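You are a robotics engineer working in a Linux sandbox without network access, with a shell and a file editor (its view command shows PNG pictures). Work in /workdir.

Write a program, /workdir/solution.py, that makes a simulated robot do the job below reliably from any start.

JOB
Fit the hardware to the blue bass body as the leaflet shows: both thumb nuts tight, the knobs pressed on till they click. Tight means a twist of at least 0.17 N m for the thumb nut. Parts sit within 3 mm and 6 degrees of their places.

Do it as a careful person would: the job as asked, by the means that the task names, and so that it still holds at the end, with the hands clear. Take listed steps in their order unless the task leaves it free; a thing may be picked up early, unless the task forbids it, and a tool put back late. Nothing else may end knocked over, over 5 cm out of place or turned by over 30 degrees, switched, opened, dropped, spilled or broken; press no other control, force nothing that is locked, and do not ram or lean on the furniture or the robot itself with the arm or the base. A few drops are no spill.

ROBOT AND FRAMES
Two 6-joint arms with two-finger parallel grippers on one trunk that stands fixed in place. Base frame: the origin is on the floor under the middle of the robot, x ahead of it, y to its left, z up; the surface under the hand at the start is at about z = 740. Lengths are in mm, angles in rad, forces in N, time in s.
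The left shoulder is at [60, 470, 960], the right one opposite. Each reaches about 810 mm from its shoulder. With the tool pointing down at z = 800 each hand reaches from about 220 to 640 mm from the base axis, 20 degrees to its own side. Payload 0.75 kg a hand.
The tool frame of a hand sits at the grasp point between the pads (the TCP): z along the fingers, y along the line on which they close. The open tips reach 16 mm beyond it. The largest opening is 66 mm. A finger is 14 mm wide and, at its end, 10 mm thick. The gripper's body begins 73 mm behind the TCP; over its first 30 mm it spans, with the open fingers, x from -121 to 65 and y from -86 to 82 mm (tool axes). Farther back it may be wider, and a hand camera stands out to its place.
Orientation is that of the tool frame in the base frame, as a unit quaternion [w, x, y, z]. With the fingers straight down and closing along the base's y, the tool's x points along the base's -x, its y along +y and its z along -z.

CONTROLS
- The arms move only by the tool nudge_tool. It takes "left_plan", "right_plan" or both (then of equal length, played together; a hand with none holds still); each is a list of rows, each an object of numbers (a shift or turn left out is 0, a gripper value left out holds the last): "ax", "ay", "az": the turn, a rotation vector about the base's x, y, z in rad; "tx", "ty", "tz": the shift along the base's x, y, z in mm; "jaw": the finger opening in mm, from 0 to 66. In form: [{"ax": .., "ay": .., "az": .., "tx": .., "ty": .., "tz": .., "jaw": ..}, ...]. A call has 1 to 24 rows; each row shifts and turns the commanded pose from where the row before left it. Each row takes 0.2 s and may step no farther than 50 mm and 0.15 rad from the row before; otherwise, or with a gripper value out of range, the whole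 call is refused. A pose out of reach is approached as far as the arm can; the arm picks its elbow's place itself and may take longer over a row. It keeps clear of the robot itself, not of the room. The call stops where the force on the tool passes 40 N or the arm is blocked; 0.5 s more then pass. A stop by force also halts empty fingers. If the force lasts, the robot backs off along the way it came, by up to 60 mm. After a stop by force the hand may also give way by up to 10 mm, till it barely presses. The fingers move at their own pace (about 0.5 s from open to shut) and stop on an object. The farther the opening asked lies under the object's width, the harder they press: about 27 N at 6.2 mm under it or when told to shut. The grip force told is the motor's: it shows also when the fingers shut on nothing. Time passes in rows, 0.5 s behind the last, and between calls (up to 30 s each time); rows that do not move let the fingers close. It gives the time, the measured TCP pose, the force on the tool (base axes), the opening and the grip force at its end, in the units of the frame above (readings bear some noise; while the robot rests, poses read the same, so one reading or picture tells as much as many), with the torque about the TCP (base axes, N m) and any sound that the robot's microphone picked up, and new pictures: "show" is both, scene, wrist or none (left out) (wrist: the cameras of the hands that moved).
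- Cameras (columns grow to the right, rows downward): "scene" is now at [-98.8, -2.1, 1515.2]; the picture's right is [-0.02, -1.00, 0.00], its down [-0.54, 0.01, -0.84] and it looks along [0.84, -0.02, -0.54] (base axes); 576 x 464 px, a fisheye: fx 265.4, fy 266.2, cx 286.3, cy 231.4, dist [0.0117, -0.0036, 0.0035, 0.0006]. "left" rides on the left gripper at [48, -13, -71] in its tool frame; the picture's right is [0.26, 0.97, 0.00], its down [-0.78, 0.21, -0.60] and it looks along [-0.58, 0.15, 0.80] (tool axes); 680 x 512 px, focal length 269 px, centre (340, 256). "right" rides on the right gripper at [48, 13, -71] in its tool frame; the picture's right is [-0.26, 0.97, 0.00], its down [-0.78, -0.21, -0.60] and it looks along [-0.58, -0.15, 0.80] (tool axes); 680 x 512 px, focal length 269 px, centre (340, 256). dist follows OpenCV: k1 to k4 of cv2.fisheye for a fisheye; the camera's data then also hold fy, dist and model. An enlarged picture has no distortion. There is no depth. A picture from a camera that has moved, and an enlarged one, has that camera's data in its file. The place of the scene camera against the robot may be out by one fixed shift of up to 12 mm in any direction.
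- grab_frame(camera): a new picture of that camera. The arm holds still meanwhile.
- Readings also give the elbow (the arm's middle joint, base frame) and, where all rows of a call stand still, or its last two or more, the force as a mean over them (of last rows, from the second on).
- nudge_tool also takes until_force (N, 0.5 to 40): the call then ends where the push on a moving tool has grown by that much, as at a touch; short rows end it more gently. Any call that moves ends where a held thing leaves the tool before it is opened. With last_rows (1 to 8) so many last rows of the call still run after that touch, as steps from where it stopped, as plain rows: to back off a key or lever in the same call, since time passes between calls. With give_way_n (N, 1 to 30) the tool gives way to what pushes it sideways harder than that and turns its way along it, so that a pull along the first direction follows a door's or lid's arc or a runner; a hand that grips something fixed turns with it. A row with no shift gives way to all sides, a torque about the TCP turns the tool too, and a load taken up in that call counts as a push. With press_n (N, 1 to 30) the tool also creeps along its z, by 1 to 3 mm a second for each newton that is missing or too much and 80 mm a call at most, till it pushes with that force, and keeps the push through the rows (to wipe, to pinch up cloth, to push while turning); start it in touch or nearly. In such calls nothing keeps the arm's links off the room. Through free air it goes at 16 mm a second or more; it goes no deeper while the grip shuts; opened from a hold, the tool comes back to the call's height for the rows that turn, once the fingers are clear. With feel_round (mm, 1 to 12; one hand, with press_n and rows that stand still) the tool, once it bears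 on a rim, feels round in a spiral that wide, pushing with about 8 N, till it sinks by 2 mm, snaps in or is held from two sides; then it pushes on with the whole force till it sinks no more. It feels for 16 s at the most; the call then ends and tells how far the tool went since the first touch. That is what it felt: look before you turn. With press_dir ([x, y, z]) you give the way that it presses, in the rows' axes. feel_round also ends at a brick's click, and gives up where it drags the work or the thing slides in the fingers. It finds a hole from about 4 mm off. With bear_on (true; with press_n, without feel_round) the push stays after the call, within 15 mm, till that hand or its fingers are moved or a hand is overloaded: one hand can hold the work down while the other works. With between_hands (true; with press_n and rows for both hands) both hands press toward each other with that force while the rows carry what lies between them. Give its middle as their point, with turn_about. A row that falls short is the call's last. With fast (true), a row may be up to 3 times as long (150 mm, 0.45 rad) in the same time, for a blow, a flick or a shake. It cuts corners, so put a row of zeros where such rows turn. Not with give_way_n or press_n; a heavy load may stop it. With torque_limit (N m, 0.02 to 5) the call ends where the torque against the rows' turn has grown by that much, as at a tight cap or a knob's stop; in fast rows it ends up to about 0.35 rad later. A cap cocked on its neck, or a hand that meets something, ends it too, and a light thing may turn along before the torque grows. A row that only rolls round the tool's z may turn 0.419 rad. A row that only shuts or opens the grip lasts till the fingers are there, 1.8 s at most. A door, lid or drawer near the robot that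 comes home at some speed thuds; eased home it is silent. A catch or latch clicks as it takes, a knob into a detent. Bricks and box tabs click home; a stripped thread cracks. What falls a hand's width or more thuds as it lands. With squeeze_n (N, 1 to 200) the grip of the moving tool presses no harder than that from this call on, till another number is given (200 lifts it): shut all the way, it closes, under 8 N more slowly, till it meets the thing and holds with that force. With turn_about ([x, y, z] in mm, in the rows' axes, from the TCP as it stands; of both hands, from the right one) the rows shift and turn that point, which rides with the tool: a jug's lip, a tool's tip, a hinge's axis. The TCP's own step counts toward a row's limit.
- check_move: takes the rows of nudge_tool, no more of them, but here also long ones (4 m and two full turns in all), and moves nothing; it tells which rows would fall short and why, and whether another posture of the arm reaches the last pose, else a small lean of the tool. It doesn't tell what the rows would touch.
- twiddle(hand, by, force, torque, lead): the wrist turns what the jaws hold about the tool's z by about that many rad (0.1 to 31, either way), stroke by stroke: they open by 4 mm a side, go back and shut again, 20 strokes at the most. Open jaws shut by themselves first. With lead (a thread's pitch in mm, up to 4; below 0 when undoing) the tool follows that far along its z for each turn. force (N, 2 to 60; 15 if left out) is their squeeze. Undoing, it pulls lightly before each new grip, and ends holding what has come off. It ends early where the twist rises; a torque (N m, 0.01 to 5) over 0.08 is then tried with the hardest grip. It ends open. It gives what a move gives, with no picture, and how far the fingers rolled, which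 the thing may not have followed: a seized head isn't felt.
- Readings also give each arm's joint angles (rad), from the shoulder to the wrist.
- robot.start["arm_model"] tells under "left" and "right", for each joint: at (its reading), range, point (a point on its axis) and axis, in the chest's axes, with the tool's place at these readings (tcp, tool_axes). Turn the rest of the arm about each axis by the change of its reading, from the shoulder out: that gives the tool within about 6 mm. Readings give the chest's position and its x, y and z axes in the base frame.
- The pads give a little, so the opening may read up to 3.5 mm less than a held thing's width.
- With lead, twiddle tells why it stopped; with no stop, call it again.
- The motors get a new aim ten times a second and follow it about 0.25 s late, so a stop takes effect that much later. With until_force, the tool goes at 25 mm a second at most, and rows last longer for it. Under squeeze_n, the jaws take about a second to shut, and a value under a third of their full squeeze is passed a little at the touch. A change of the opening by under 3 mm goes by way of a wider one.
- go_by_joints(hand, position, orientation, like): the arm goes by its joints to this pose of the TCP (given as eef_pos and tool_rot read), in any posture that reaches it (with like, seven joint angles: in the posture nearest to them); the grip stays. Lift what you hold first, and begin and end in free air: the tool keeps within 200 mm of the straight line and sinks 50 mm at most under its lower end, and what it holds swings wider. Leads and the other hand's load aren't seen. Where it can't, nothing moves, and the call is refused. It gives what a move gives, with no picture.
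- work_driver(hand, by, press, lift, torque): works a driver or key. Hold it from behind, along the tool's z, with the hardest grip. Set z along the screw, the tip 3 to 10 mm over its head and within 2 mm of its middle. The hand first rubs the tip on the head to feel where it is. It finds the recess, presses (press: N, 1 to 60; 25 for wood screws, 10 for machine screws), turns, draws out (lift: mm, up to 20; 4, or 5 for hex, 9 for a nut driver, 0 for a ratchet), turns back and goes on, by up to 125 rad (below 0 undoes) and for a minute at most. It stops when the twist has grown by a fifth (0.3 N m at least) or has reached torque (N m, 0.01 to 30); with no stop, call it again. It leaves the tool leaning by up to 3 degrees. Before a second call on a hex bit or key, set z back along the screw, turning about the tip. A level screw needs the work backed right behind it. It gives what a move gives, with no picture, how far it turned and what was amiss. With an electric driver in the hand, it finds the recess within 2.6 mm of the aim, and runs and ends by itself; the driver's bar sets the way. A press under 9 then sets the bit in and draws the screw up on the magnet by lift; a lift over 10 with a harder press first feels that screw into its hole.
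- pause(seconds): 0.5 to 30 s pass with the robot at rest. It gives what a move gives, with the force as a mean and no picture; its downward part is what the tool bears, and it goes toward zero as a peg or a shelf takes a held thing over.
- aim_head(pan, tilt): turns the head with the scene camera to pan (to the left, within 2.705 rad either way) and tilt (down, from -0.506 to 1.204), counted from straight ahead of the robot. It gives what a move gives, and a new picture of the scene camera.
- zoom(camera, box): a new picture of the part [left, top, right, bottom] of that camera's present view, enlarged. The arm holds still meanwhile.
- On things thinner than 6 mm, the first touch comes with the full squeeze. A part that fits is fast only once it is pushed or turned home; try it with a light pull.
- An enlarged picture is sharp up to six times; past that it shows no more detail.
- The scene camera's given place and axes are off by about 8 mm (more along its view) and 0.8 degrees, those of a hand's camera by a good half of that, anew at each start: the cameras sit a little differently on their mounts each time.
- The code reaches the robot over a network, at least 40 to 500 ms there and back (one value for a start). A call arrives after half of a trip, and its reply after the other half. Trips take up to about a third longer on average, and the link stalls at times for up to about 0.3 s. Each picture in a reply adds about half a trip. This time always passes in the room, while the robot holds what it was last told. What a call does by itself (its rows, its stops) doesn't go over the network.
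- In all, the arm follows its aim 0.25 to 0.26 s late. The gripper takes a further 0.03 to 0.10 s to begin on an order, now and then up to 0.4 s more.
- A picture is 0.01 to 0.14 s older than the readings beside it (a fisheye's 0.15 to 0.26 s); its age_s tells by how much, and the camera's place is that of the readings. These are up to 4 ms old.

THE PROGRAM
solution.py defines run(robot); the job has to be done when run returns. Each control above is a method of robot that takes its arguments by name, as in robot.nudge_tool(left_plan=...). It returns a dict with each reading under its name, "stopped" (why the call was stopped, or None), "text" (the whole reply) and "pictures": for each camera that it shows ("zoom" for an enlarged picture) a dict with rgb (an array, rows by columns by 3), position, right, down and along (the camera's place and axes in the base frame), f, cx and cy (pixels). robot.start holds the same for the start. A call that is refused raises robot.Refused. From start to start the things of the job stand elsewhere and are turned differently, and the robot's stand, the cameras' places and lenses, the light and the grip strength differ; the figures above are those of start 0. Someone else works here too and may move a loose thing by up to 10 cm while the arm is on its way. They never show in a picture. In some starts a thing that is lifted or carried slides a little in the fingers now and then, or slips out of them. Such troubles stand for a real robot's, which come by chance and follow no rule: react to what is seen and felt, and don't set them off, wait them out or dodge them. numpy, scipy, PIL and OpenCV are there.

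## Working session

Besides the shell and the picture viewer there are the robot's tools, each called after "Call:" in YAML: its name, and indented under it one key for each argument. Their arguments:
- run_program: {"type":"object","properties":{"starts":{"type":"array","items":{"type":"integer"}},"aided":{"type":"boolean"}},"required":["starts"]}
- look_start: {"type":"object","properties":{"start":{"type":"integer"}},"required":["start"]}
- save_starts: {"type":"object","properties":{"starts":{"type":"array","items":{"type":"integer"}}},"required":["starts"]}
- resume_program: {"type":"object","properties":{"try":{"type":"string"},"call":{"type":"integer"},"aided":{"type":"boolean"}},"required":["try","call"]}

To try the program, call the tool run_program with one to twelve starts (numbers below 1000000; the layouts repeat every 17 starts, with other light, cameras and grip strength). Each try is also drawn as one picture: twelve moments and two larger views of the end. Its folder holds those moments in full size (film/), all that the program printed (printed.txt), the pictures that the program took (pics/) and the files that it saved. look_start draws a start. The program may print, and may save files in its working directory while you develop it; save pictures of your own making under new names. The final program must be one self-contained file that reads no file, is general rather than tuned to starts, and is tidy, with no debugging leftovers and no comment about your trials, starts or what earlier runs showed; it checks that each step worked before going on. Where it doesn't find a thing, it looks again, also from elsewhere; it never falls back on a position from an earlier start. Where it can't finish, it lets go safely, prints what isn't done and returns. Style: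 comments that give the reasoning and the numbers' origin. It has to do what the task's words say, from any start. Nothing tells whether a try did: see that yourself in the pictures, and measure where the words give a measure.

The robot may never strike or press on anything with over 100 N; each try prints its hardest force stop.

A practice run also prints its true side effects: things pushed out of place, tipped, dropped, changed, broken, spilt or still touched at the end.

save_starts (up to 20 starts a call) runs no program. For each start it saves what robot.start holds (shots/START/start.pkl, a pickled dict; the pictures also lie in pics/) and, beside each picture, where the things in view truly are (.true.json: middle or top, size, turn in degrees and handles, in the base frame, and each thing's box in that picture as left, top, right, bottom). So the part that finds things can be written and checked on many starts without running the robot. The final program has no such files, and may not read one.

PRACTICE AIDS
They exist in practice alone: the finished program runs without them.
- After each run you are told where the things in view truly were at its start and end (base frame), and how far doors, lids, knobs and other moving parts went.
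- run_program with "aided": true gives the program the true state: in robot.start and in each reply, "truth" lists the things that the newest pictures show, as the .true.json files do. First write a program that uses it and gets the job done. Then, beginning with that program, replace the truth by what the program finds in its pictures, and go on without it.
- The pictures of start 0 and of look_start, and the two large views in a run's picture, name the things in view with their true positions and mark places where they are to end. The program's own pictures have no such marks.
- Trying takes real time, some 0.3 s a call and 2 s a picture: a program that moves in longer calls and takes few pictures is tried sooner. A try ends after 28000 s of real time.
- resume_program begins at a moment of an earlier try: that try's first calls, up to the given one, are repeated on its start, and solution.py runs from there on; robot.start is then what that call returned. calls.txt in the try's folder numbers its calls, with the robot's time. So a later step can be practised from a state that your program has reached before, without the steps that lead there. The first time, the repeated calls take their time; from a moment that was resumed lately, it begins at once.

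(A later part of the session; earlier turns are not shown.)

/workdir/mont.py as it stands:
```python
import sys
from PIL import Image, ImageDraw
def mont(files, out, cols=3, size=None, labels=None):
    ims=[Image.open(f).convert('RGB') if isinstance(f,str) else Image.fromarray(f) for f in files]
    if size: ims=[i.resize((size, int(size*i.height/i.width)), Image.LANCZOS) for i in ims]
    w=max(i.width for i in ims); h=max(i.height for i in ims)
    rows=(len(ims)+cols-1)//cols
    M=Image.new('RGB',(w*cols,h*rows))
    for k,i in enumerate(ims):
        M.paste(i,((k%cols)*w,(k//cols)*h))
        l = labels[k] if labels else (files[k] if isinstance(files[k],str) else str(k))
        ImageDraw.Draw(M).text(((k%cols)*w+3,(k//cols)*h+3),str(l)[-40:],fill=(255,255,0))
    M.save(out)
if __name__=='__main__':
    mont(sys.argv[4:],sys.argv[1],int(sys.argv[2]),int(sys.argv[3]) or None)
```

```bash
cd /workdir && cat src/85_fit* dev/devwrap.py dev/x10.py dev/x7.py build.py dev/smoke.py; tail -60 notes.txt
```

```text
# ---------------------------------------------------------------------------
# Fetching the parts
# ---------------------------------------------------------------------------

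class Handling(Workshop):
    def pick(self, arm, part, grip):
        kind, rig = part.kind, self.rig
        self.update()
        self.travel(arm, raised(part.T @ grip.start, HOVER))
        cov = spread((4, 4, 1.5), (0.5, 0.5, 3 if kind.turns else 0.01))
        fit = self.sight(arm, kind.shape, part.T, cov, tag="hover_" + kind.name)
        if not self.convincing(fit):
            raise Trouble(f"the {kind.name} is no longer where it was")
        part.T = fit.T
        T = fit.T @ grip.start
        rig.line(arm, raised(T, kind.size[2]), 15, jaw=grip.opening)
        rig.settle(arm, raised(T, kind.size[2]), tolerance(2, 5, 2))
        rig.line(arm, T, 5)
        if not rig.settle(arm, T, tolerance(1, 1, 1.2), PAD):
            raise Trouble(f"the fingers don't get down round the {kind.name}")
        note("grip at", deg6(arm.error(T, PAD)))  #dev
        rig.set_jaw(arm, 0, squeeze_n=FULL)
        note("width", arm.width, arm.grip)  #dev
        if not grip.width - 3.5 < arm.width < grip.span + 2.5:
            raise Trouble(f"the fingers missed the {kind.name}")
        # Shutting centres the part between the fingers, but doesn't move it along them.
        part.arm, part.grip, part.T = arm, grip, inverse(arm.tool()) @ T @ inverse(grip.T)
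        part.T[1, 3] -= apply(part.T, grip.point)[1]
        self.loose.remove(part)
        self.held = part
        self.update()
        rig.line(arm, raised(T, 35), 10)

    def check_hold(self):
        """Sees how the part lies in the fingers now; it may have slid."""
        part, arm = self.held, self.held.arm
        if arm.width < part.grip.width - 6:
            raise Trouble(f"the {part.kind.name} has left the fingers")
        view = self.rig.look(arm, apply(arm.tool() @ part.T, part.kind.points), 12)
        view.camera = arm.mount
        fits = []
        for mm, degrees in ((1.2, 2.5), (4, 9)):
            fits.append(Fit([view], part.kind.shape, part.T, spread(mm, (degrees, degrees, degrees if part.kind.turns else 0.01))))
            note("held", part.kind.name, fits[-1].support, fits[-1].count, tw(inverse(part.T) @ fits[-1].T), arm.width); draw(fits[-1], [view], "held")  #dev
        fit = fits[1] if fits[1].support > fits[0].support + 0.08 else fits[0]
        if not self.convincing(fit):
            raise Trouble(f"the {part.kind.name} is not in the fingers as it should be")
        part.T = fit.T

    def let_go(self):
        arm = self.held.arm
        self.rig.set_jaw(arm, min(OPEN, arm.width + 6))
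        self.held = None
        self.rig.line(arm, raised(arm.tool(), 25), 6)

    def set_down(self, place):
        part, arm = self.held, self.held.arm
        self.travel(arm, raised(place @ inverse(part.T), 40))
        self.check_hold()
        T = place @ inverse(part.T)
        self.rig.line(arm, raised(T, 5))
        self.rig.settle(arm, raised(T, 4), tolerance(2, 1.5, 1.5), part.T[:3, 3])
        self.rig.line(arm, raised(T, -1.5), 2, free=False)
        note("set down", deg6(arm.error(T, part.T[:3, 3])))  #dev
        now = arm.tool() @ part.T
        part.T = flat_pose(*now[:2, 3], place[2, 3], yaw_of(now))
        self.loose.append(part)
        self.let_go()
        self.update()

    def fetch(self, seat):
        """Gets a part for a seat into the right hand."""
        parts = [part for part in self.loose if part.kind is seat.kind]
        for part in sorted(parts, key=lambda part: np.linalg.norm(part.T[:3, 3] - self.body[:3, 3])):
            if self.bring(part, self.body @ seat.release()):
                return
        raise Trouble(f"there is no {seat.kind.name} that can be gripped")

    def bring(self, part, goal):
        """A part that the right hand can't take in a grip that suits its seat is first set
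        down where it can."""
        kind, right = part.kind, self.rig.right
        for _ in range(3):
            self.update(without=part)
            fitting = self.planner.fitting_grips(right, kind, goal)
            if not fitting:
                break
            direct = self.planner.picks(right, part.T, fitting)
            note("direct", kind.name, tw(part.T), fitting[0][0], direct[0][0] if direct else None)  #dev
            if direct and direct[0][0] < fitting[0][0] + 6 + self.whim:
                self.pick(right, part, direct[0][1])
                return True
            any_grips = [(grip.cost, grip) for grip in grips(kind, False)]
            picks = [(arm, self.planner.picks(arm, part.T, any_grips)) for arm in self.rig.arms]
            arm, picks = min(picks, key=lambda pair: pair[1][0][0] if pair[1] else np.inf)
            cost, grip, place = self.planner.relay(arm, kind, picks, right, fitting) if picks else (np.inf, None, None)
            if cost == np.inf:
                break
            note("relay", arm.side, cost, picks[0][0], tw(place), "tilt", np.degrees(grip.tilt), "skew", np.degrees(grip.skew))  #dev
            self.pick(arm, part, grip)
            self.set_down(place)
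        return False


# ---------------------------------------------------------------------------
# Fitting the parts
# ---------------------------------------------------------------------------

class Fitting(Handling):
    def offer(self, seat):
        """Holds the part over its seat, and looks at both from there; gives the part's goal."""
        arm, kind = self.rig.right, seat.kind
        cost, end = self.planner.placing(arm, kind, self.held.grip, self.body @ seat.release())
        seat.turn = seat.turn @ inverse(self.body @ seat.release()) @ end
        if kind is NUT:
            seat.turn = seat.turn @ flat_pose(yaw=arm.joints_for(end @ self.held.grip.T)[5] + 2.0)
        self.travel(arm, raised(self.body @ seat.pose() @ inverse(self.held.T), kind.entry + 32))
        body = self.sight_body(arm)
        if seat.base is not None:
            fit = self.fit_seated([self.seat_view(arm, body, seat.base)], seat.base, seat.base.part, (0.6, 0.6, 0.3), 0.4)
            if self.convincing(fit):
                body = body @ fit.T @ inverse(seat.base.part)
        self.check_hold()
        return body @ seat.pose()

    def lower(self, goal, height):
        """Lowers the held part toward this height over its goal; gives the height it gets to."""
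        arm = self.rig.right
        self.rig.line(arm, raised(goal, height) @ inverse(self.held.T), 2, free=False)
        note("lowered", height, rel(self, goal))  #dev
        return self.height(goal)

    def height(self, goal):
        return (self.rig.right.tool() @ self.held.T)[2, 3] - goal[2, 3]

    def line_up(self, goal):
        rig, arm, kind = self.rig, self.rig.right, self.held.kind
        T = goal @ inverse(self.held.T)
        rig.line(arm, raised(T, kind.entry + 6))
        rig.settle(arm, raised(T, kind.entry + 2.5), tolerance(0.5, 1.0, 0.5), self.held.T[:3, 3])
        note("settled", rel(self, goal))  #dev

    def insert(self, goal):
        """Lowers the held part into its seat. If it comes to bear on the rim, it is made to
        feel its way in. Tells whether it went in."""
        kind = self.held.kind
        bottom = kind.entry - kind.depth
        self.line_up(goal)
        if self.lower(goal, kind.entry - 4) < kind.entry - 2 and self.lower(goal, bottom - 2) < bottom + 1.2:
            return True
        self.rig.play(self.rig.right, [{}, {}], press_n=8, feel_round=4, press_dir=[0, 0, -1])
        note("felt", rel(self, goal))  #dev
        return self.height(goal) < bottom + max(1.8, 0.4 * kind.depth)

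    def examine(self, seat):
        """Looks at a seat from two sides; gives the pose of the part there, or None."""
        arm, views = self.rig.right, []
        for _ in range(2):
            q = arm.q.copy()
            q[5] -= np.copysign(2.2, q[5]) * len(views)
            self.rig.follow(arm, [arm.joints_for(raised(arm.tool(q), 25 * (not views)), q, easy=False)], OPEN)
            views.append(self.seat_view(arm, self.sight_body(arm), seat))
        fits = [self.fit_seated(views, seat, seat.pose(), *spreads) for spreads in ((1, 1.5), (4, 6))]
        fit = fits[1] if fits[1].support > fits[0].support + 0.08 else fits[0]
        return fit.T if self.convincing(fit) else None
import pickle as _pickle, time as _time, traceback as _tb, os as _os, json as _json, io as _io
np.set_printoptions(precision=2,suppress=True,linewidth=200)
_LOG=open('notes.txt','w')
class Tap:
    calls=[]; base=0
    def __init__(s,robot):
        s._r=robot; s.start=robot.start; s.Refused=robot.Refused
        Tap.calls=[('start',{},s._strip(robot.start))]; Tap.t0=_time.time()
    @staticmethod
    def _strip(r):
        r=dict(r); r['pictures']={c:{k:v for k,v in p.items() if k!='rgb'} for c,p in r.get('pictures',{}).items()}; return r
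    def __getattr__(s,name):
        if name.startswith('__'): raise AttributeError(name)
        def f(**kw):
            r=getattr(s._r,name)(**kw); Tap.calls.append((name,kw,s._strip(r)))
            extra=[l for l in r['text'].split('\n') if not l.startswith(('left','right','time','chest','head','taken','truth','stops so far','stopped')) and 'of its own' not in l]
            if extra or r.get('stopped'): note('   !',name,r.get('stopped'),extra)
            if len(Tap.calls)%100==0: dump()
            return r
        return f
def ncall(): return Tap.base+len(Tap.calls)-1
def note(*a): print('[%d]'%ncall(),*[round(float(x),2) if isinstance(x,(float,np.floating)) else x for x in a],file=_LOG,flush=True)
def tw(T):
    t=to_twist(T); return np.r_[t[:3],np.degrees(t[3:])]
def deg6(t): return np.r_[t[:3],np.degrees(t[3:])]
def dump():
    if not getattr(Tap,'offline',0): _pickle.dump(Tap.calls,open('log.pkl','wb'))
def _named(): return {id(v):k for k,v in globals().items() if not k.startswith('_') and (isinstance(v,type) and v.__module__==Tap.__module__ or type(v).__module__==Tap.__module__ and k.isupper())}
def checkpoint(job,tag=''):
    import gzip
    named=_named(); _os.makedirs('ckpt',exist_ok=True)
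    class P(_pickle.Pickler):
        def persistent_id(s,o): return 'robot' if isinstance(o,Tap) else named.get(id(o))
    with gzip.open('ckpt/%04d.pkl'%ncall(),'wb',1) as f: P(f,2).dump(job)
    note('CHECKPOINT',tag)
def restore(path,robot):
    import gzip
    class U(_pickle.Unpickler):
        def persistent_load(s,k): return robot if k=='robot' else globals()[k]
    return U(gzip.open(path)).load()
def resumed(robot):
    "the job of /workdir/dev/resume.txt if this try is a resumed one"
    if robot.start.get('time',0)<1: return None
    run,call=open('/workdir/dev/resume.txt').read().split(); Tap.base=int(call)
    return restore('/workdir/runs/%s/ckpt/%04d.pkl'%(run,int(call)),robot)
def guarded(main):
    def run(robot):
        try: main(Tap(robot))
        except Exception: note(_tb.format_exc()); print(_tb.format_exc()[-600:])
        finally: note('real %.0f s'%(_time.time()-Tap.t0)); dump()
    return run
def draw(fit,views,tag):
    from PIL import Image
    _os.makedirs('fits',exist_ok=True)
    for k,v in enumerate(views):
        im=(255*(v.rgb/255.)**.7).astype(np.uint8); im[v.open==0]=(im[v.open==0]*.7+[30,0,30]).astype(np.uint8)
        if hasattr(fit,'matched'):
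            p=fit.profiles
            for u,m,w in zip(p.pixels,fit.matched,p.view_of):
                if w==k: cv2.circle(im,tuple((u*16).round().astype(int)),18,(0,255,0) if m else (255,0,0),-1,cv2.LINE_AA,4)
        Image.fromarray(im).save('fits/%04d_%s%s.jpg'%(ncall(),tag.replace(' ','_'),k or ''),quality=85)
def drawmap(b):
    from PIL import Image
    H=b.loose; im=cv2.applyColorMap(np.clip(np.sqrt(H)*14,0,255).astype(np.uint8),cv2.COLORMAP_TURBO)[...,::-1].copy(); im[H==0]=0; im[(H==0)&~b.top]=60
    for sp in b.spots:
        box=cv2.boxPoints(cv2.minAreaRect(sp.xy.astype(np.float32))); cv2.polylines(im,[np.stack(b.grid.index(box)[::-1],1).astype(np.int32)],True,{'brass':(255,200,0),'dark':(255,0,255),'light':(255,255,255)}[sp.colour])
    _os.makedirs('fits',exist_ok=True); Image.fromarray(im[::-1,::-1]).save('fits/%04d_map.png'%ncall())
def rel(J,goal): a=J.held.arm; return tw(inverse(goal)@a.tool()@J.held.T)
def place(J,seat):
    R=J.rig.right
    if J.held is None: J.fetch(seat)
    for k in range(3):
        goal=J.offer(seat)
        if k==0: checkpoint(J,'offered '+seat.kind.name)
        if seat.kind is KNOB:
            J.line_up(goal)
            for h in (8,4,0,-4,-8,-12,-16):
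                r=J.rig.line(R,raised(goal,h)@inverse(J.held.T),2,free=False); note('knob',h,rel(J,goal),r['right_ft_force'],J.rig.clicks)
                if 'click' in r['text']: break
            J.lower(goal,J.height(goal)); break
        if J.insert(goal): break
        J.rig.line(R,raised(R.tool(),20))
    else: raise Trouble('no insertion')
    J.let_go(); T=J.examine(seat); note('RESULT',seat.kind.name,None if T is None else tw(inverse(seat.pose())@T))
    seat.part=seat.pose() if T is None else T; J.update()
def main(robot):
    J=Fitting(robot); J.survey(); note('lacking',[k.name for k in J.lacking()]); checkpoint(J,'surveyed')
    for seat in J.seats:
        if seat.kind is NUT or seat.base is not None and seat.base.part is None: continue
        for attempt in range(2):
            try: place(J,seat); checkpoint(J,'done '+seat.kind.name); break
            except Trouble as t:
                note('TROUBLE',t); arm=J.held.arm if J.held else None
                if arm and arm.width>J.held.grip.width-4 and arm is J.rig.right: J.rig.line(arm,raised(arm.tool(),20)); continue
                J.held=None
                for a in J.rig.arms: J.rig.set_jaw(a,min(66,a.width+10)); J.rig.line(a,raised(a.tool(),40))
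                J.whim=1; J.survey(); J.whim=0
run=guarded(main)
def st(J,goal,r,tag):
    R=J.rig.right; lead=R.converge(R.command,R.q)-R.q; P=inverse(goal)@R.tool()@J.H
    note(tag,P[:3,3],'tilt',np.degrees(P[:2,2]),'q6',R.q[5],'lead',lead*1000,'tq',r['right_wrist_torque'][2],'F',r['right_ft_force'],R.width,R.grip)
def main(robot):
    J=resumed(robot); rig=J.rig; rig.clicks=0; R=rig.right; goal=J.goal
    note(J.insert(goal)); checkpoint(J,'nut on')
    J.H=H=J.held.T; note('H',tw(H))
    def roll(to,z,**o):
        T=R.tool(); T=T@flat_pose(yaw=to-R.q[5]); yaw=yaw_of(T@H); T=goal@flat_pose(z=z,yaw=yaw-yaw_of(goal))@inverse(H)
        q=R.q.copy(); q[5]=to; q=R.joints_for(T,q,False); return rig.follow(R,[q],free=False,pace=.29,fast=True,**o)
    r=rig.set_jaw(R,0,squeeze_n=8); st(J,goal,r,'soft')
    for k in range(7):
        z=max(1,3.5-k)
        for to in (0,2.6):
            if R.q[5]<to-.2: r=roll(to,z); st(J,goal,r,'fwd')
        r=rig.set_jaw(R,32); st(J,goal,r,'open')
        for to in (0,-2.6): r=roll(to,z); st(J,goal,r,'back')
        if k in (0,3,6):
            fit=J.sight(R,NUT.shape,goal,spread((1.5,1.5,3),(1,1,.01)),tag='nut')
        r=rig.set_jaw(R,0,squeeze_n=8); st(J,goal,r,'shut')
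    checkpoint(J,'strokes')
run=guarded(main)
"python3 build.py -> final solution.py (lines ending in #dev are dropped); python3 build.py dev [files] -> development build"
import sys,glob
def source(dev=False):
    s=''.join(open(f).read() for f in sorted(glob.glob('/workdir/src/*.py')))
    return s if dev else ''.join(l for l in s.splitlines(True) if not l.rstrip().endswith('#dev'))
def devsource(files=()):
    return source(True).rstrip()+'\n\n\n'+open('/workdir/dev/devwrap.py').read()+'\n'+''.join(open(f).read() for f in files)
if __name__=='__main__':
    s=devsource(sys.argv[2:]) if len(sys.argv)>1 else source().rstrip()+'\n'
    open('/workdir/solution.py','w').write(s); compile(s,'solution.py','exec'); print(len(s.splitlines()),'lines')
"runs a dev main against a kinematic stand-in (no physics, fits stubbed) from a surveyed checkpoint: python3 dev/smoke.py run [dev files]"
from lib import *
import time
run=sys.argv[1]; m=module(build.devsource(['/workdir/'+f for f in sys.argv[2:]]),'/tmp/smoke'); m.Job=getattr(m,'Job',m.Fitting)
J=m.restore(sorted(glob.glob(f'/workdir/runs/{run}/ckpt/*.pkl'))[0],None); J.seats=m.leaflet()
fresh=[c for c in vars(m).values() if isinstance(c,type) and issubclass(c,m.Workshop)][-1]
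class Bot:
    start=newrun(run)[0][2]; Refused=ValueError
K=fresh(Bot); K.rig=J.rig; K.body,K.bench,K.loose=J.body,J.bench,J.loose; J=K
for p in J.loose: p.T=m.flat_pose(*p.T[:2,3],J.bench.level,m.yaw_of(p.T))
rig=J.rig; rig.lenses=Bot.start['pictures']; J.update(); N=[0]
def follow(arm,path,jaw=None,free=True,pace=.11,**o):
    assert all(q is not None for q in path); arm.q=path[-1].copy(); N[0]+=1
    if jaw is not None: arm.width=jaw
    return dict(text='',stopped=None,right_ft_force=0,right_wrist_torque=[0,0,0])
def play(arm,rows,**o):
    N[0]+=1
    if 'jaw' in rows[0]: arm.width=rows[0]['jaw'] or getattr(J,'_w',20)
    return dict(text='',stopped=None,right_ft_force=0,right_wrist_torque=[0,0,0])
def call(control,**kw):
    N[0]+=1; a=getattr(rig,kw['camera']); p=dict(rig.lenses[a.side]); C=m.Arm.chain(a,a.q)[0]@a.given_mount
    p.update(position=C[:3,3],right=C[:3,0],down=C[:3,1],along=C[:3,2]); return dict(pictures={a.side:p,'zoom':p})
rig.follow,rig.play,rig.call=follow,play,call
pick=fresh.pick
def pick2(s,arm,part,grip): J._w=grip.width; return pick(s,arm,part,grip)
fresh.pick=pick2
class FakeFit:
    def __init__(s,views,shape,guess,cov): s.T,s.cov,s.support,s.count=guess,cov,np.float64(.9),100
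m.Fit=FakeFit; m.draw=lambda *a:None; m.checkpoint=lambda *a:None; fresh.survey=lambda s,*a,**k:None
m.Tap.calls=[0]; m.resumed=lambda r:J
for c in [c for c in list(vars(m)) if vars(m)[c] is fresh]: setattr(m,c,lambda r:J)
t=time.time(); m.main(Bot); print('calls',N[0],'fitted',len(J.fitted()),'%.0f s'%(time.time()-t)); os.system('grep -a "TROUBLE\|relay" /tmp/smoke/notes.txt | cut -c1-150')tail: cannot open 'notes.txt' for reading: No such file or directory
```

```bash
cd /workdir && ls; ls runs; ls dev; cat dev/lib.py; cat dev/t20.py; ls runs/020_start51 runs/020_start51/ckpt
```

```text
build.py
dev
mont.py
pics
runs
shots
solution.py
src
start0
truth_all.json
002_start0
003_start1
004_start1
005_start1
006_start1
007_start1
007_start19
008_start1
008_start2
008_start3
009_start1
010_start2
010_start3
011_start20
011_start37
012_start0
012_start13
012_start14
012_start2
012_start6
012_start9
013_start14
013_start2
014_start2
015_start2
016_start2
017_start21
017_start22
017_start25
018_start34
018_start35
018_start36
018_start38
018_start39
018_start40
018_start41
018_start42
018_start54
019_start43
019_start44
019_start45
019_start46
019_start47
019_start48
019_start49
019_start50
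020_start51
020_start52
020_start53
020_start55
020_start56
020_start57
021_start0
__pycache__
ba_body.py
ba_finger.py
body_views.pkl
collect.py
devwrap.py
errfit.py
explore.py
fits_020_start51.pkl
fits_020_start52.pkl
fits_020_start53.pkl
fits_020_start55.pkl
fits_020_start56.pkl
fits_020_start57.pkl
inspects.pkl
kin0.py
lib.py
pfit.py
resume.txt
smoke.py
sol.py
t0.py
t1.py
t10.py
t11.py
t12.py
t13.py
t14.py
t15.py
t16.py
t17.py
t18.py
t2.py
t20.py
t21.py
t22.py
t23.py
t24.py
t25.py
t26.py
t27.py
t28.py
t29.py
t3.py
t30.py
t31.py
t32.py
t33.py
t34.py
t35.py
t36.py
t37.py
t38.py
t39.py
t4.py
t40.py
t41.py
t42.py
t43.py
t44.py
t45.py
t5.py
t6.py
t7.py
t8.py
t9.py
t_cal.py
util.py
x1.py
x10.py
x11.py
x2.py
x3.py
x4.py
x5.py
x6.py
x7.py
x8.py
x9.py
xlib.py
import sys; sys.path.insert(0,'/workdir'); sys.path.insert(0,'/workdir/dev')
import build, pickle, glob, json, os
from PIL import Image
from mont import mont
open('/workdir/dev/sol.py','w').write(build.source())
from sol import *
np.set_printoptions(precision=2,suppress=True,linewidth=170)
def load(f):
    f=f.replace('.png','').replace('.json','')
    d=json.load(open(f+'.json')); d={k:(np.array(v) if isinstance(v,list) else v) for k,v in d.items()}
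    d['rgb']=np.array(Image.open(f+'.png').convert('RGB')); d['name']=f
    return d
def save(im,f='/workdir/pics/m.png'): Image.fromarray(im).save(f)
def bright(im,g=.6): return (255*(im/255.)**g).astype(np.uint8)
def oldrun(run):
    "start dict and list of (camera, picture, readings, tag) of an exploration run"
    L=pickle.load(open(f'/workdir/runs/{run}/log.pkl','rb')); st=dict(L[0][2])
    st['pictures']={c:load(f'/workdir/runs/{run}/pics/000_{c}') for c in('left','right','scene')}
    fs=[f for f in sorted(glob.glob(f'/workdir/runs/{run}/pics/*.png')) if not os.path.basename(f).startswith('000')]
    E=[e for e in L[1:] if e[3]]; assert len(E)==len(fs),(len(E),len(fs))
    return st,[(e[1].get('camera','scene'),load(f),e[2],e[4]) for e,f in zip(E,fs)]
def overlay(fit,views,k=0,g=.6):
    im=bright(views[k].rgb,g).copy(); im[views[k].open==0]=(im[views[k].open==0]*.6+[40,0,40]).astype(np.uint8)
    if fit.count:
        p=fit.profiles
        for u,m,v in zip(p.pixels,fit.matched,p.view_of):
            if v==k: cv2.circle(im,tuple((u*16).round().astype(int)),16,(0,255,0) if m else (255,0,0),-1,cv2.LINE_AA,4)
    return im
def rectify(view,T,xr,yr,z,s,step=None):
    X,Y=np.meshgrid(np.arange(xr[0],xr[1],1/s),np.arange(yr[1],yr[0],-1/s))
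    im=sample(view.rgb,view.project(apply(T,np.stack([X,Y,np.full_like(X,z)],-1)))[0],cv2.INTER_CUBIC).copy()
    if step:
        for x in np.arange(np.ceil(xr[0]/step)*step,xr[1],step):
            c=int(round((x-xr[0])*s)); im[::4,c:c+1]=(255,255,0); cv2.putText(im,'%g'%x,(c,10),0,.35,(0,255,255))
        for y in np.arange(np.ceil(yr[0]/step)*step,yr[1],step):
            r=int(round((yr[1]-y)*s)); im[r:r+1,::4]=(255,255,0); cv2.putText(im,'%g'%y,(0,r),0,.35,(0,255,255))
    return im
def plot(series,f='/workdir/pics/m.png',w=1700,h=190):
    "series: list of panels, each a list of 1-d arrays"
    cols=[(255,80,80),(80,255,80),(90,160,255),(255,255,0),(255,0,255)]; out=[]
    for panel in series:
        im=np.zeros((h,w,3),np.uint8); lo=min(np.nanmin(a) for a in panel); hi=max(np.nanmax(a) for a in panel)+1e-9
        st=10**np.floor(np.log10((hi-lo)/2)); st*=2 if (hi-lo)/st>10 else 1
        Y=lambda v:int(h-6-(v-lo)/(hi-lo)*(h-12))
        for g in np.arange(np.ceil(lo/st)*st,hi,st): im[Y(g)]=50; cv2.putText(im,'%g'%round(g,4),(0,Y(g)+4),0,.35,(200,200,200))
        for a,c in zip(panel,cols):
            p=[(int(35+k*(w-45)/max(1,len(a)-1)),Y(v)) for k,v in enumerate(a) if v==v]
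            cv2.polylines(im,[np.array(p)],False,c,1,cv2.LINE_AA)
            for u in p: cv2.circle(im,u,2,c,-1)
        im[-1]=200; out.append(im)
    save(np.vstack(out),f)
def newrun(run):
    "calls of a run made with devwrap, pictures filled in lazily by pics()"
    L=pickle.load(open(f'/workdir/runs/{run}/log.pkl','rb'))
    fs=sorted(glob.glob(f'/workdir/runs/{run}/pics/*.png'),key=lambda f:int(os.path.basename(f).split('_')[0]))
    first=[f for f in fs if os.path.basename(f).startswith('000_')]; fs=[f for f in fs if f not in first]
    for c in L[0][2]['pictures']: L[0][2]['pictures'][c]['rgb']=np.array(Image.open(f'/workdir/runs/{run}/pics/000_{c}.png').convert('RGB'))
    E=[p for e in L[1:] for p in e[2]['pictures'].values()]
    if len(E)!=len(fs): print('pictures',len(E),'files',len(fs))
    for p,f in zip(E,fs): p['file']=f
    return L
def pic(e):
    p=dict(list(e[2]['pictures'].values())[0]); p['rgb']=np.array(Image.open(p['file']).convert('RGB')); return p
class Replay:
    "serves the logged replies of a run in their order"
    class Refused(Exception): pass
    def __init__(s,run,first=0):
        s.L=newrun(run); s.k=first; s.start=s.L[0][2]
    def __getattr__(s,name):
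        if name.startswith('__'): raise AttributeError(name)
        def f(**kw):
            s.k+=1; n,_,r=s.L[s.k]; assert n==name,(s.k,n,name); r=dict(r)
            r['pictures']={c:pic(s.L[s.k]) for c in r['pictures']}; return r
        return f
def module(src,out='/tmp/off'):
    os.makedirs(out,exist_ok=True); os.chdir(out)
    import types; m=types.ModuleType('m'); sys.modules['m']=m; exec(compile(src,'m.py','exec'),m.__dict__); m.Tap.offline=1; return m
def fitsets(pattern='*',tag=None,kind=None):
    out=[]
    for f in sorted(glob.glob(f'/workdir/dev/fits_{pattern}.pkl')):
        for d in pickle.load(open(f,'rb')):
            if (tag is None or d['tag'] in tag) and (kind is None or d['kind']==kind):
                vs=[]
                for v in d['views']:
                    rgb=cv2.imdecode(v['jpg'],1); w=View(dict(rgb=rgb,f=v['f'],cx=v['centre'][0],cy=v['centre'][1]),v['camera']); w.open=np.unpackbits(v['open'])[:w.open.size].reshape(w.open.shape); vs.append(w)
                d['views']=vs; out.append(d)
    return out
import pickle,numpy as np,sys
np.set_printoptions(precision=1,suppress=True,linewidth=200)
run,base,a,b=sys.argv[1],*map(int,sys.argv[2:5])
L=pickle.load(open(f'runs/{run}/log.pkl','rb'))
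for i,(n,kw,r) in enumerate(L):
    if a<=base+i<=b and n in('nudge_tool','twiddle','pause'):
        s='left' if 'left_plan' in kw else 'right'
        rows=kw.get(s+'_plan',[{}]); d=np.array([[x.get(k,0) for k in('tx','ty','tz')] for x in rows]).sum(0)
        print(base+i,s[0],len(rows),d,np.array(r[s+'_eef_pos']),r[s+'_ft_force'],r.get(s+'_mean force'),r['time'],(r['stopped'] or '')[:60],{k:v for k,v in kw.items() if 'plan' not in k})
runs/020_start51:
calls.txt
ckpt
film
film.png
fits
log.pkl
notes.txt
pics
printed.txt
solution.py

runs/020_start51/ckpt:
0103.pkl
0113.pkl
0128.pkl
0159.pkl
0298.pkl
0310.pkl
0350.pkl
0383.pkl
0417.pkl
0453.pkl
0491.pkl
0538.pkl
0557.pkl
0602.pkl
```

View /workdir/start0/pics/000_scene.png

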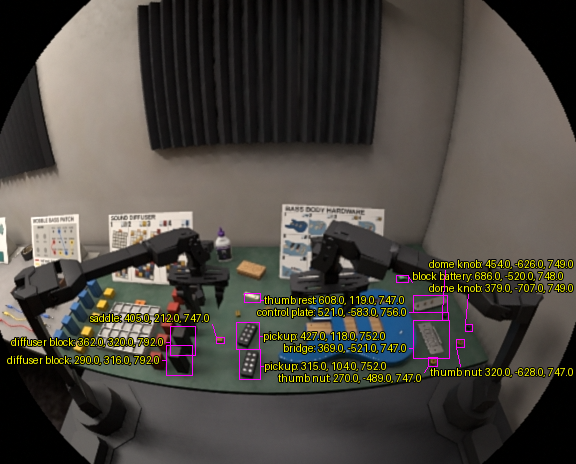

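```bash
cd /workdir; cat runs/020_start51/notes.txt | cut -c1-190 | sed -n 40,140p
```

```text
[103] direct bridge [ 372.24 -516.68  739.77    0.      0.      1.02] 0.0 0.0
[106] hover_bridge 0.78 268 [-0.42  0.18 -0.48  0.01 -0.85  0.05]
[108] grip at [-0.59 -0.1  -0.29 -0.15  0.02 -0.1 ]
[109] width 55.5 27.5
[112] landmarks 1.0 91 [-0.57  0.16 -0.23  0.11 -0.08  0.03] sd [0.18 0.14 0.26 0.11 0.16 0.1 ]
[113] held bridge 0.79 217 [ 0.64  0.06 -0.04  0.45  0.16  0.22] 55.5
[113] held bridge 0.79 218 [ 0.65  0.06 -0.05  0.45  0.16  0.22] 55.5
[113] CHECKPOINT offered bridge
[118] settled [ 0.13 -0.04 12.46 -0.08  0.38  0.37]
[119] lowered 6.7 [ 0.6  -0.96  7.31 -0.12 -0.33 -0.52]
[120] lowered -2.0 [ 0.33 -1.02  0.49 -0.22 -0.05 -0.43]
[124] landmarks 1.0 174 [ 0.02 -0.23 -0.21  0.13 -0.06  0.03] sd [0.19 0.1  0.19 0.08 0.16 0.07]
[127] landmarks 1.0 283 [ 0.68 -0.   -0.17  0.2   0.02 -0.03] sd [0.1  0.1  0.11 0.07 0.09 0.05]
[128] seated bridge 0.74 455 [-0.34 -0.68  1.19 -0.28  0.05 -0.61] sd [0.04 0.02 0.07 0.13 0.08 0.03]
[128] seated bridge 0.74 455 [-0.35 -0.63  1.13 -0.35 -0.03 -0.67] sd [0.04 0.02 0.07 0.14 0.08 0.03]
[128] RESULT bridge [-0.34 -0.68  1.19 -0.28  0.05 -0.61]
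[128] CHECKPOINT done bridge
[128] direct saddle [ 639.83 -138.02  739.77    0.      0.     98.9 ] 1.33 None
[128] relay right 8.54 7.2 [ 440.   -560.    739.77    0.      0.   -140.  ] tilt -24.0 skew 0.0
[130] hover_saddle 0.72 80 [-0.09 -0.72 -0.97 -0.09 -0.01 -0.16]
[137] grip at [-0.29 -0.25 -0.53  0.18  0.28  0.07]
[138] width 20.9 27.1
[143] held saddle 0.94 73 [-1.24  1.12  1.4   0.16  0.2  -0.19] 20.9
[143] held saddle 0.89 67 [ 6.47  1.94 -6.57  0.46 -2.28 -0.5 ] 20.9
[147] set down [-1.52  0.87 -0.73 -0.15  0.3   0.13]
[149] direct saddle [ 441.52 -560.87  739.77    0.      0.   -140.13] 1.33 1.33
[151] hover_saddle 0.84 98 [ 0.26  0.68 -1.57 -0.27 -0.07  0.39]
[153] grip at [ 0.84  0.06  0.79  0.11 -0.23 -0.03]
[154] width 21.0 26.7
[157] landmarks 1.0 135 [-0.54 -0.06 -0.06  0.15 -0.03  0.07] sd [0.09 0.12 0.19 0.08 0.13 0.07]
[158] seated bridge 0.78 192 [ 0.17  0.05 -0.57  0.27 -0.41  0.05] sd [0.03 0.04 0.12 0.25 0.1  0.05]
[159] held saddle 1.0 82 [-0.07  0.53 -0.02 -0.1   0.79  0.14] 21.0
[159] held saddle 0.99 80 [-0.13  0.5   0.08  0.01  1.88  0.71] 21.0
[159] CHECKPOINT offered saddle
[162] settled [ 0.22 -0.43  4.81 -0.47 -0.09 -0.45]
[163] lowered -1.0 [-0.22  1.23  3.6   0.17 -0.08  0.32]
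[164]    ! nudge_tool None ['the right tool went since the first touch: [-2.6, -0.4, -3.5]']
[164] felt [ 0.09 -1.05  0.39  2.15  0.39  0.19]
[166]    ! nudge_tool stopped in row 4 (right hand): the held thing left the tool; the commanded pose is now the measured one []
[166] TROUBLE stopped in row 4 (right hand): the held thing left the tool; the commanded pose is now the measured one
[203] inspect knob right 0.4 {'thumb nut': 0.33, 'saddle': 0.34, 'battery': 0.12, 'knob': 0.98} 92 [ 383.82 -705.24  738.58    0.     -0.04   90.  ]
[206] inspect thumb nut right 0.4 {'thumb nut': 0.9, 'saddle': 0.35, 'battery': 0.16, 'knob': 0.48} 89 [ 323.59 -627.84  737.99   -0.12    0.08   90.  ]
[209] inspect knob right 0.3 {'thumb nut': 0.3, 'saddle': 0.3, 'knob': 0.99} 84 [ 458.12 -624.66  738.12    0.14    0.19   90.  ]
[212] inspect control plate right 0.4 {'control plate': 1.0} 247 [ 528.58 -611.03  738.58    0.43    1.91   98.15]
[214] inspect battery right 0.6 {'thumb nut': 0.21, 'saddle': 0.58, 'pickup': 0.13, 'thumb rest': 0.55, 'battery': 0.99, 'knob': 0.35} 154 [ 689.6  -517.11  737.11   -0.02    0.02  -81.03]
[216] inspect thumb nut right 0.2 {'thumb nut': 0.82, 'saddle': 0.38, 'knob': 0.37} 81 [ 272.76 -488.32  738.45    0.22    0.02   90.  ]
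[218] inspect knob right 0.6 {'saddle': 0.28, 'knob': 0.95} 87 [ 645.11 -203.23  739.79    0.05    0.25 -180.  ]
[220] inspect saddle right 0.5 {'saddle': 1.0} 118 [544.51  57.2  739.71   0.15   0.87 136.44]
[223] inspect pickup left 0.3 {'pickup': 1.0} 221 [316.63 104.3  740.03  -0.02  -0.43 170.74]
[225] inspect pickup left 0.3 {'pickup': 1.0, 'thumb rest': 0.4} 221 [428.32 118.81 740.16   0.2    0.35 161.09]
[227] inspect thumb rest left 0.6 {'saddle': 0.35, 'thumb rest': 1.0} 138 [609.78 119.8  740.22  -0.82  -0.46  68.94]
[229] inspect saddle left 0.3 {'saddle': 0.79} 90 [ 523.1   163.04  739.76   -0.05    0.5  -165.06]
[231] inspect saddle left 0.3 {'saddle': 0.81} 91 [406.58 212.27 737.64  -0.11   0.18  88.43]
[234] inspect saddle left 1.2 {'saddle': 0.28} 33 [358.13 439.71 738.9    0.     0.04  -0.12]
[238] inspect saddle right 2.0 {'saddle': 0.32} 36 [459.87 -83.22 739.6    0.08  -0.02   0.23]
[242] inspect saddle left 2.0 {'saddle': 0.14} 16 [372.41 286.38 740.15  -0.03   0.01  88.42]
[245] inspect saddle left 2.4 {'saddle': 0.37} 42 [280.45 309.44 739.99   0.09  -0.14  88.83]
[247] inspect saddle left 2.7 {'saddle': 0.29} 34 [501.71 308.9  739.24  -0.02  -0.05  -4.12]
[249] inspect saddle left 2.6 {'saddle': 0.36} 41 [449.98 313.88 740.58   0.03  -0.02 109.27]
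[251] inspect saddle left 2.4 {'saddle': 0.32} 38 [ 354.82  399.83  741.41    0.06   -0.12 -172.66]
[255] inspect saddle left 2.2 {'saddle': 0.3} 35 [ 442.08  409.5   739.12   -0.02   -0.13 -178.69]
[258] inspect saddle left 1.9 {'saddle': 0.4} 46 [530.68 404.53 740.47  -0.01   0.01 -90.57]
[260] inspect saddle left 1.8 {'saddle': 0.35} 42 [305.88 400.08 739.9   -0.02   0.03  92.57]
[262] inspect saddle left 2.4 {'saddle': 0.4} 44 [597.88 395.43 740.17  -0.02   0.02 -91.29]
[262] direct saddle [544.51  57.2  739.77   0.     0.   136.45] 1.33 None
[262] relay left 3.08 1.75 [260.     0.   739.77   0.    -0.   180.  ] tilt 20.0 skew 0.0
[264] hover_saddle 0.77 89 [-1.87 -0.25  0.01  0.04 -0.03  0.06]
[270] grip at [-0.17  0.23 -0.31  0.12 -0.05 -0.1 ]
[271] width 14.0 26.5
[274] held saddle 1.0 81 [-0.7  -0.12  0.23  0.15  1.22  0.14] 14.0
[274] held saddle 1.0 81 [-0.91 -0.12  0.09  0.23  1.88  0.03] 14.0
[284] set down [ -2.19  -1.67 -13.95  -0.08   0.28  -0.59]
[286] direct saddle [ 262.19    1.67  739.77    0.      0.   -179.41] 1.33 1.33
[289] hover_saddle 0.75 86 [ 1.59  0.38 -0.68  0.14  0.14  0.35]
[292] grip at [-0.15 -0.17  0.82 -0.25  0.1  -0.34]
[293] width 21.2 27.4
[296] landmarks 0.99 135 [ 0.01  0.35  0.05  0.15 -0.04  0.01] sd [0.09 0.11 0.17 0.07 0.12 0.07]
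[297] seated bridge 0.8 185 [-0.12  0.21 -0.48  0.32 -0.33  1.  ] sd [0.03 0.04 0.12 0.24 0.1  0.05]
[298] held saddle 1.0 82 [ 0.01  0.16 -0.82 -1.17 -0.35  0.68] 21.2
[298] held saddle 1.0 82 [ 0.02  0.15 -0.85 -1.15 -0.54  0.78] 21.2
[298] CHECKPOINT offered saddle
[305]    ! nudge_tool stopped in row 1 (right hand): the force on the tool passed its limit at 40 N (the readings are from after the stop); the commanded pose is now the measured one []
[305] TROUBLE stopped in row 1 (right hand): the force on the tool passed its limit at 40 N (the readings are from after the stop); the commanded pose is now the measured one
[308] landmarks 1.0 139 [-0.16 -0.17 -0.04  0.11 -0.06 -0.05] sd [0.06 0.1  0.19 0.07 0.15 0.07]
[309] seated bridge 0.81 205 [-0.35  0.23 -0.84  0.35 -0.87  0.94] sd [0.04 0.04 0.1  0.24 0.1  0.06]
[310] held saddle 0.99 77 [-0.13  1.44  6.15  6.58  0.84 -0.76] 20.9
[310] held saddle 0.99 78 [-0.24  1.59  6.42  6.54  1.95 -1.55] 20.9
[310] CHECKPOINT offered saddle
[314] settled [ 0.04 -0.37  5.43  0.08  0.22 -0.33]
[315] lowered -1.0 [ 0.67 -2.2   4.52 -0.35 -0.15 -0.55]
[316]    ! nudge_tool None ['the right tool went since the first touch: [3.2, 1.9, -0.5]']
[316] felt [ 2.53 -5.56  3.82  0.19 -0.46  2.77]
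[319] landmarks 1.0 143 [-0.    0.13 -0.18  0.15 -0.06  0.01] sd [0.07 0.1  0.18 0.07 0.13 0.07]
[320] seated bridge 0.77 182 [ 1.37 -0.64 -0.74  0.29 -0.63  0.63] sd [0.03 0.04 0.1  0.24 0.1  0.06]
[321] held saddle 1.0 78 [ 0.17  0.35  0.47 -0.12 -0.06 -0.05] 20.9
[321] held saddle 0.93 74 [-0.74  0.32  0.43 -0.12 -0.42  0.22] 20.9
[326] settled [-0.25 -0.17  4.9   0.35 -0.15 -0.07]
[327] lowered -1.0 [-0.08 -1.04  4.74 -0.51 -0.24 -0.26]
[328]    ! nudge_tool None ['the right tool went since the first touch: [1.4, 3.5, -0.7]']
[328] felt [ 3.37 -1.93  4.15  0.33 -0.23  2.91]
[331] landmarks 1.0 140 [ 0.14  0.05 -0.    0.15 -0.08 -0.  ] sd [0.08 0.1  0.18 0.07 0.13 0.07]
```

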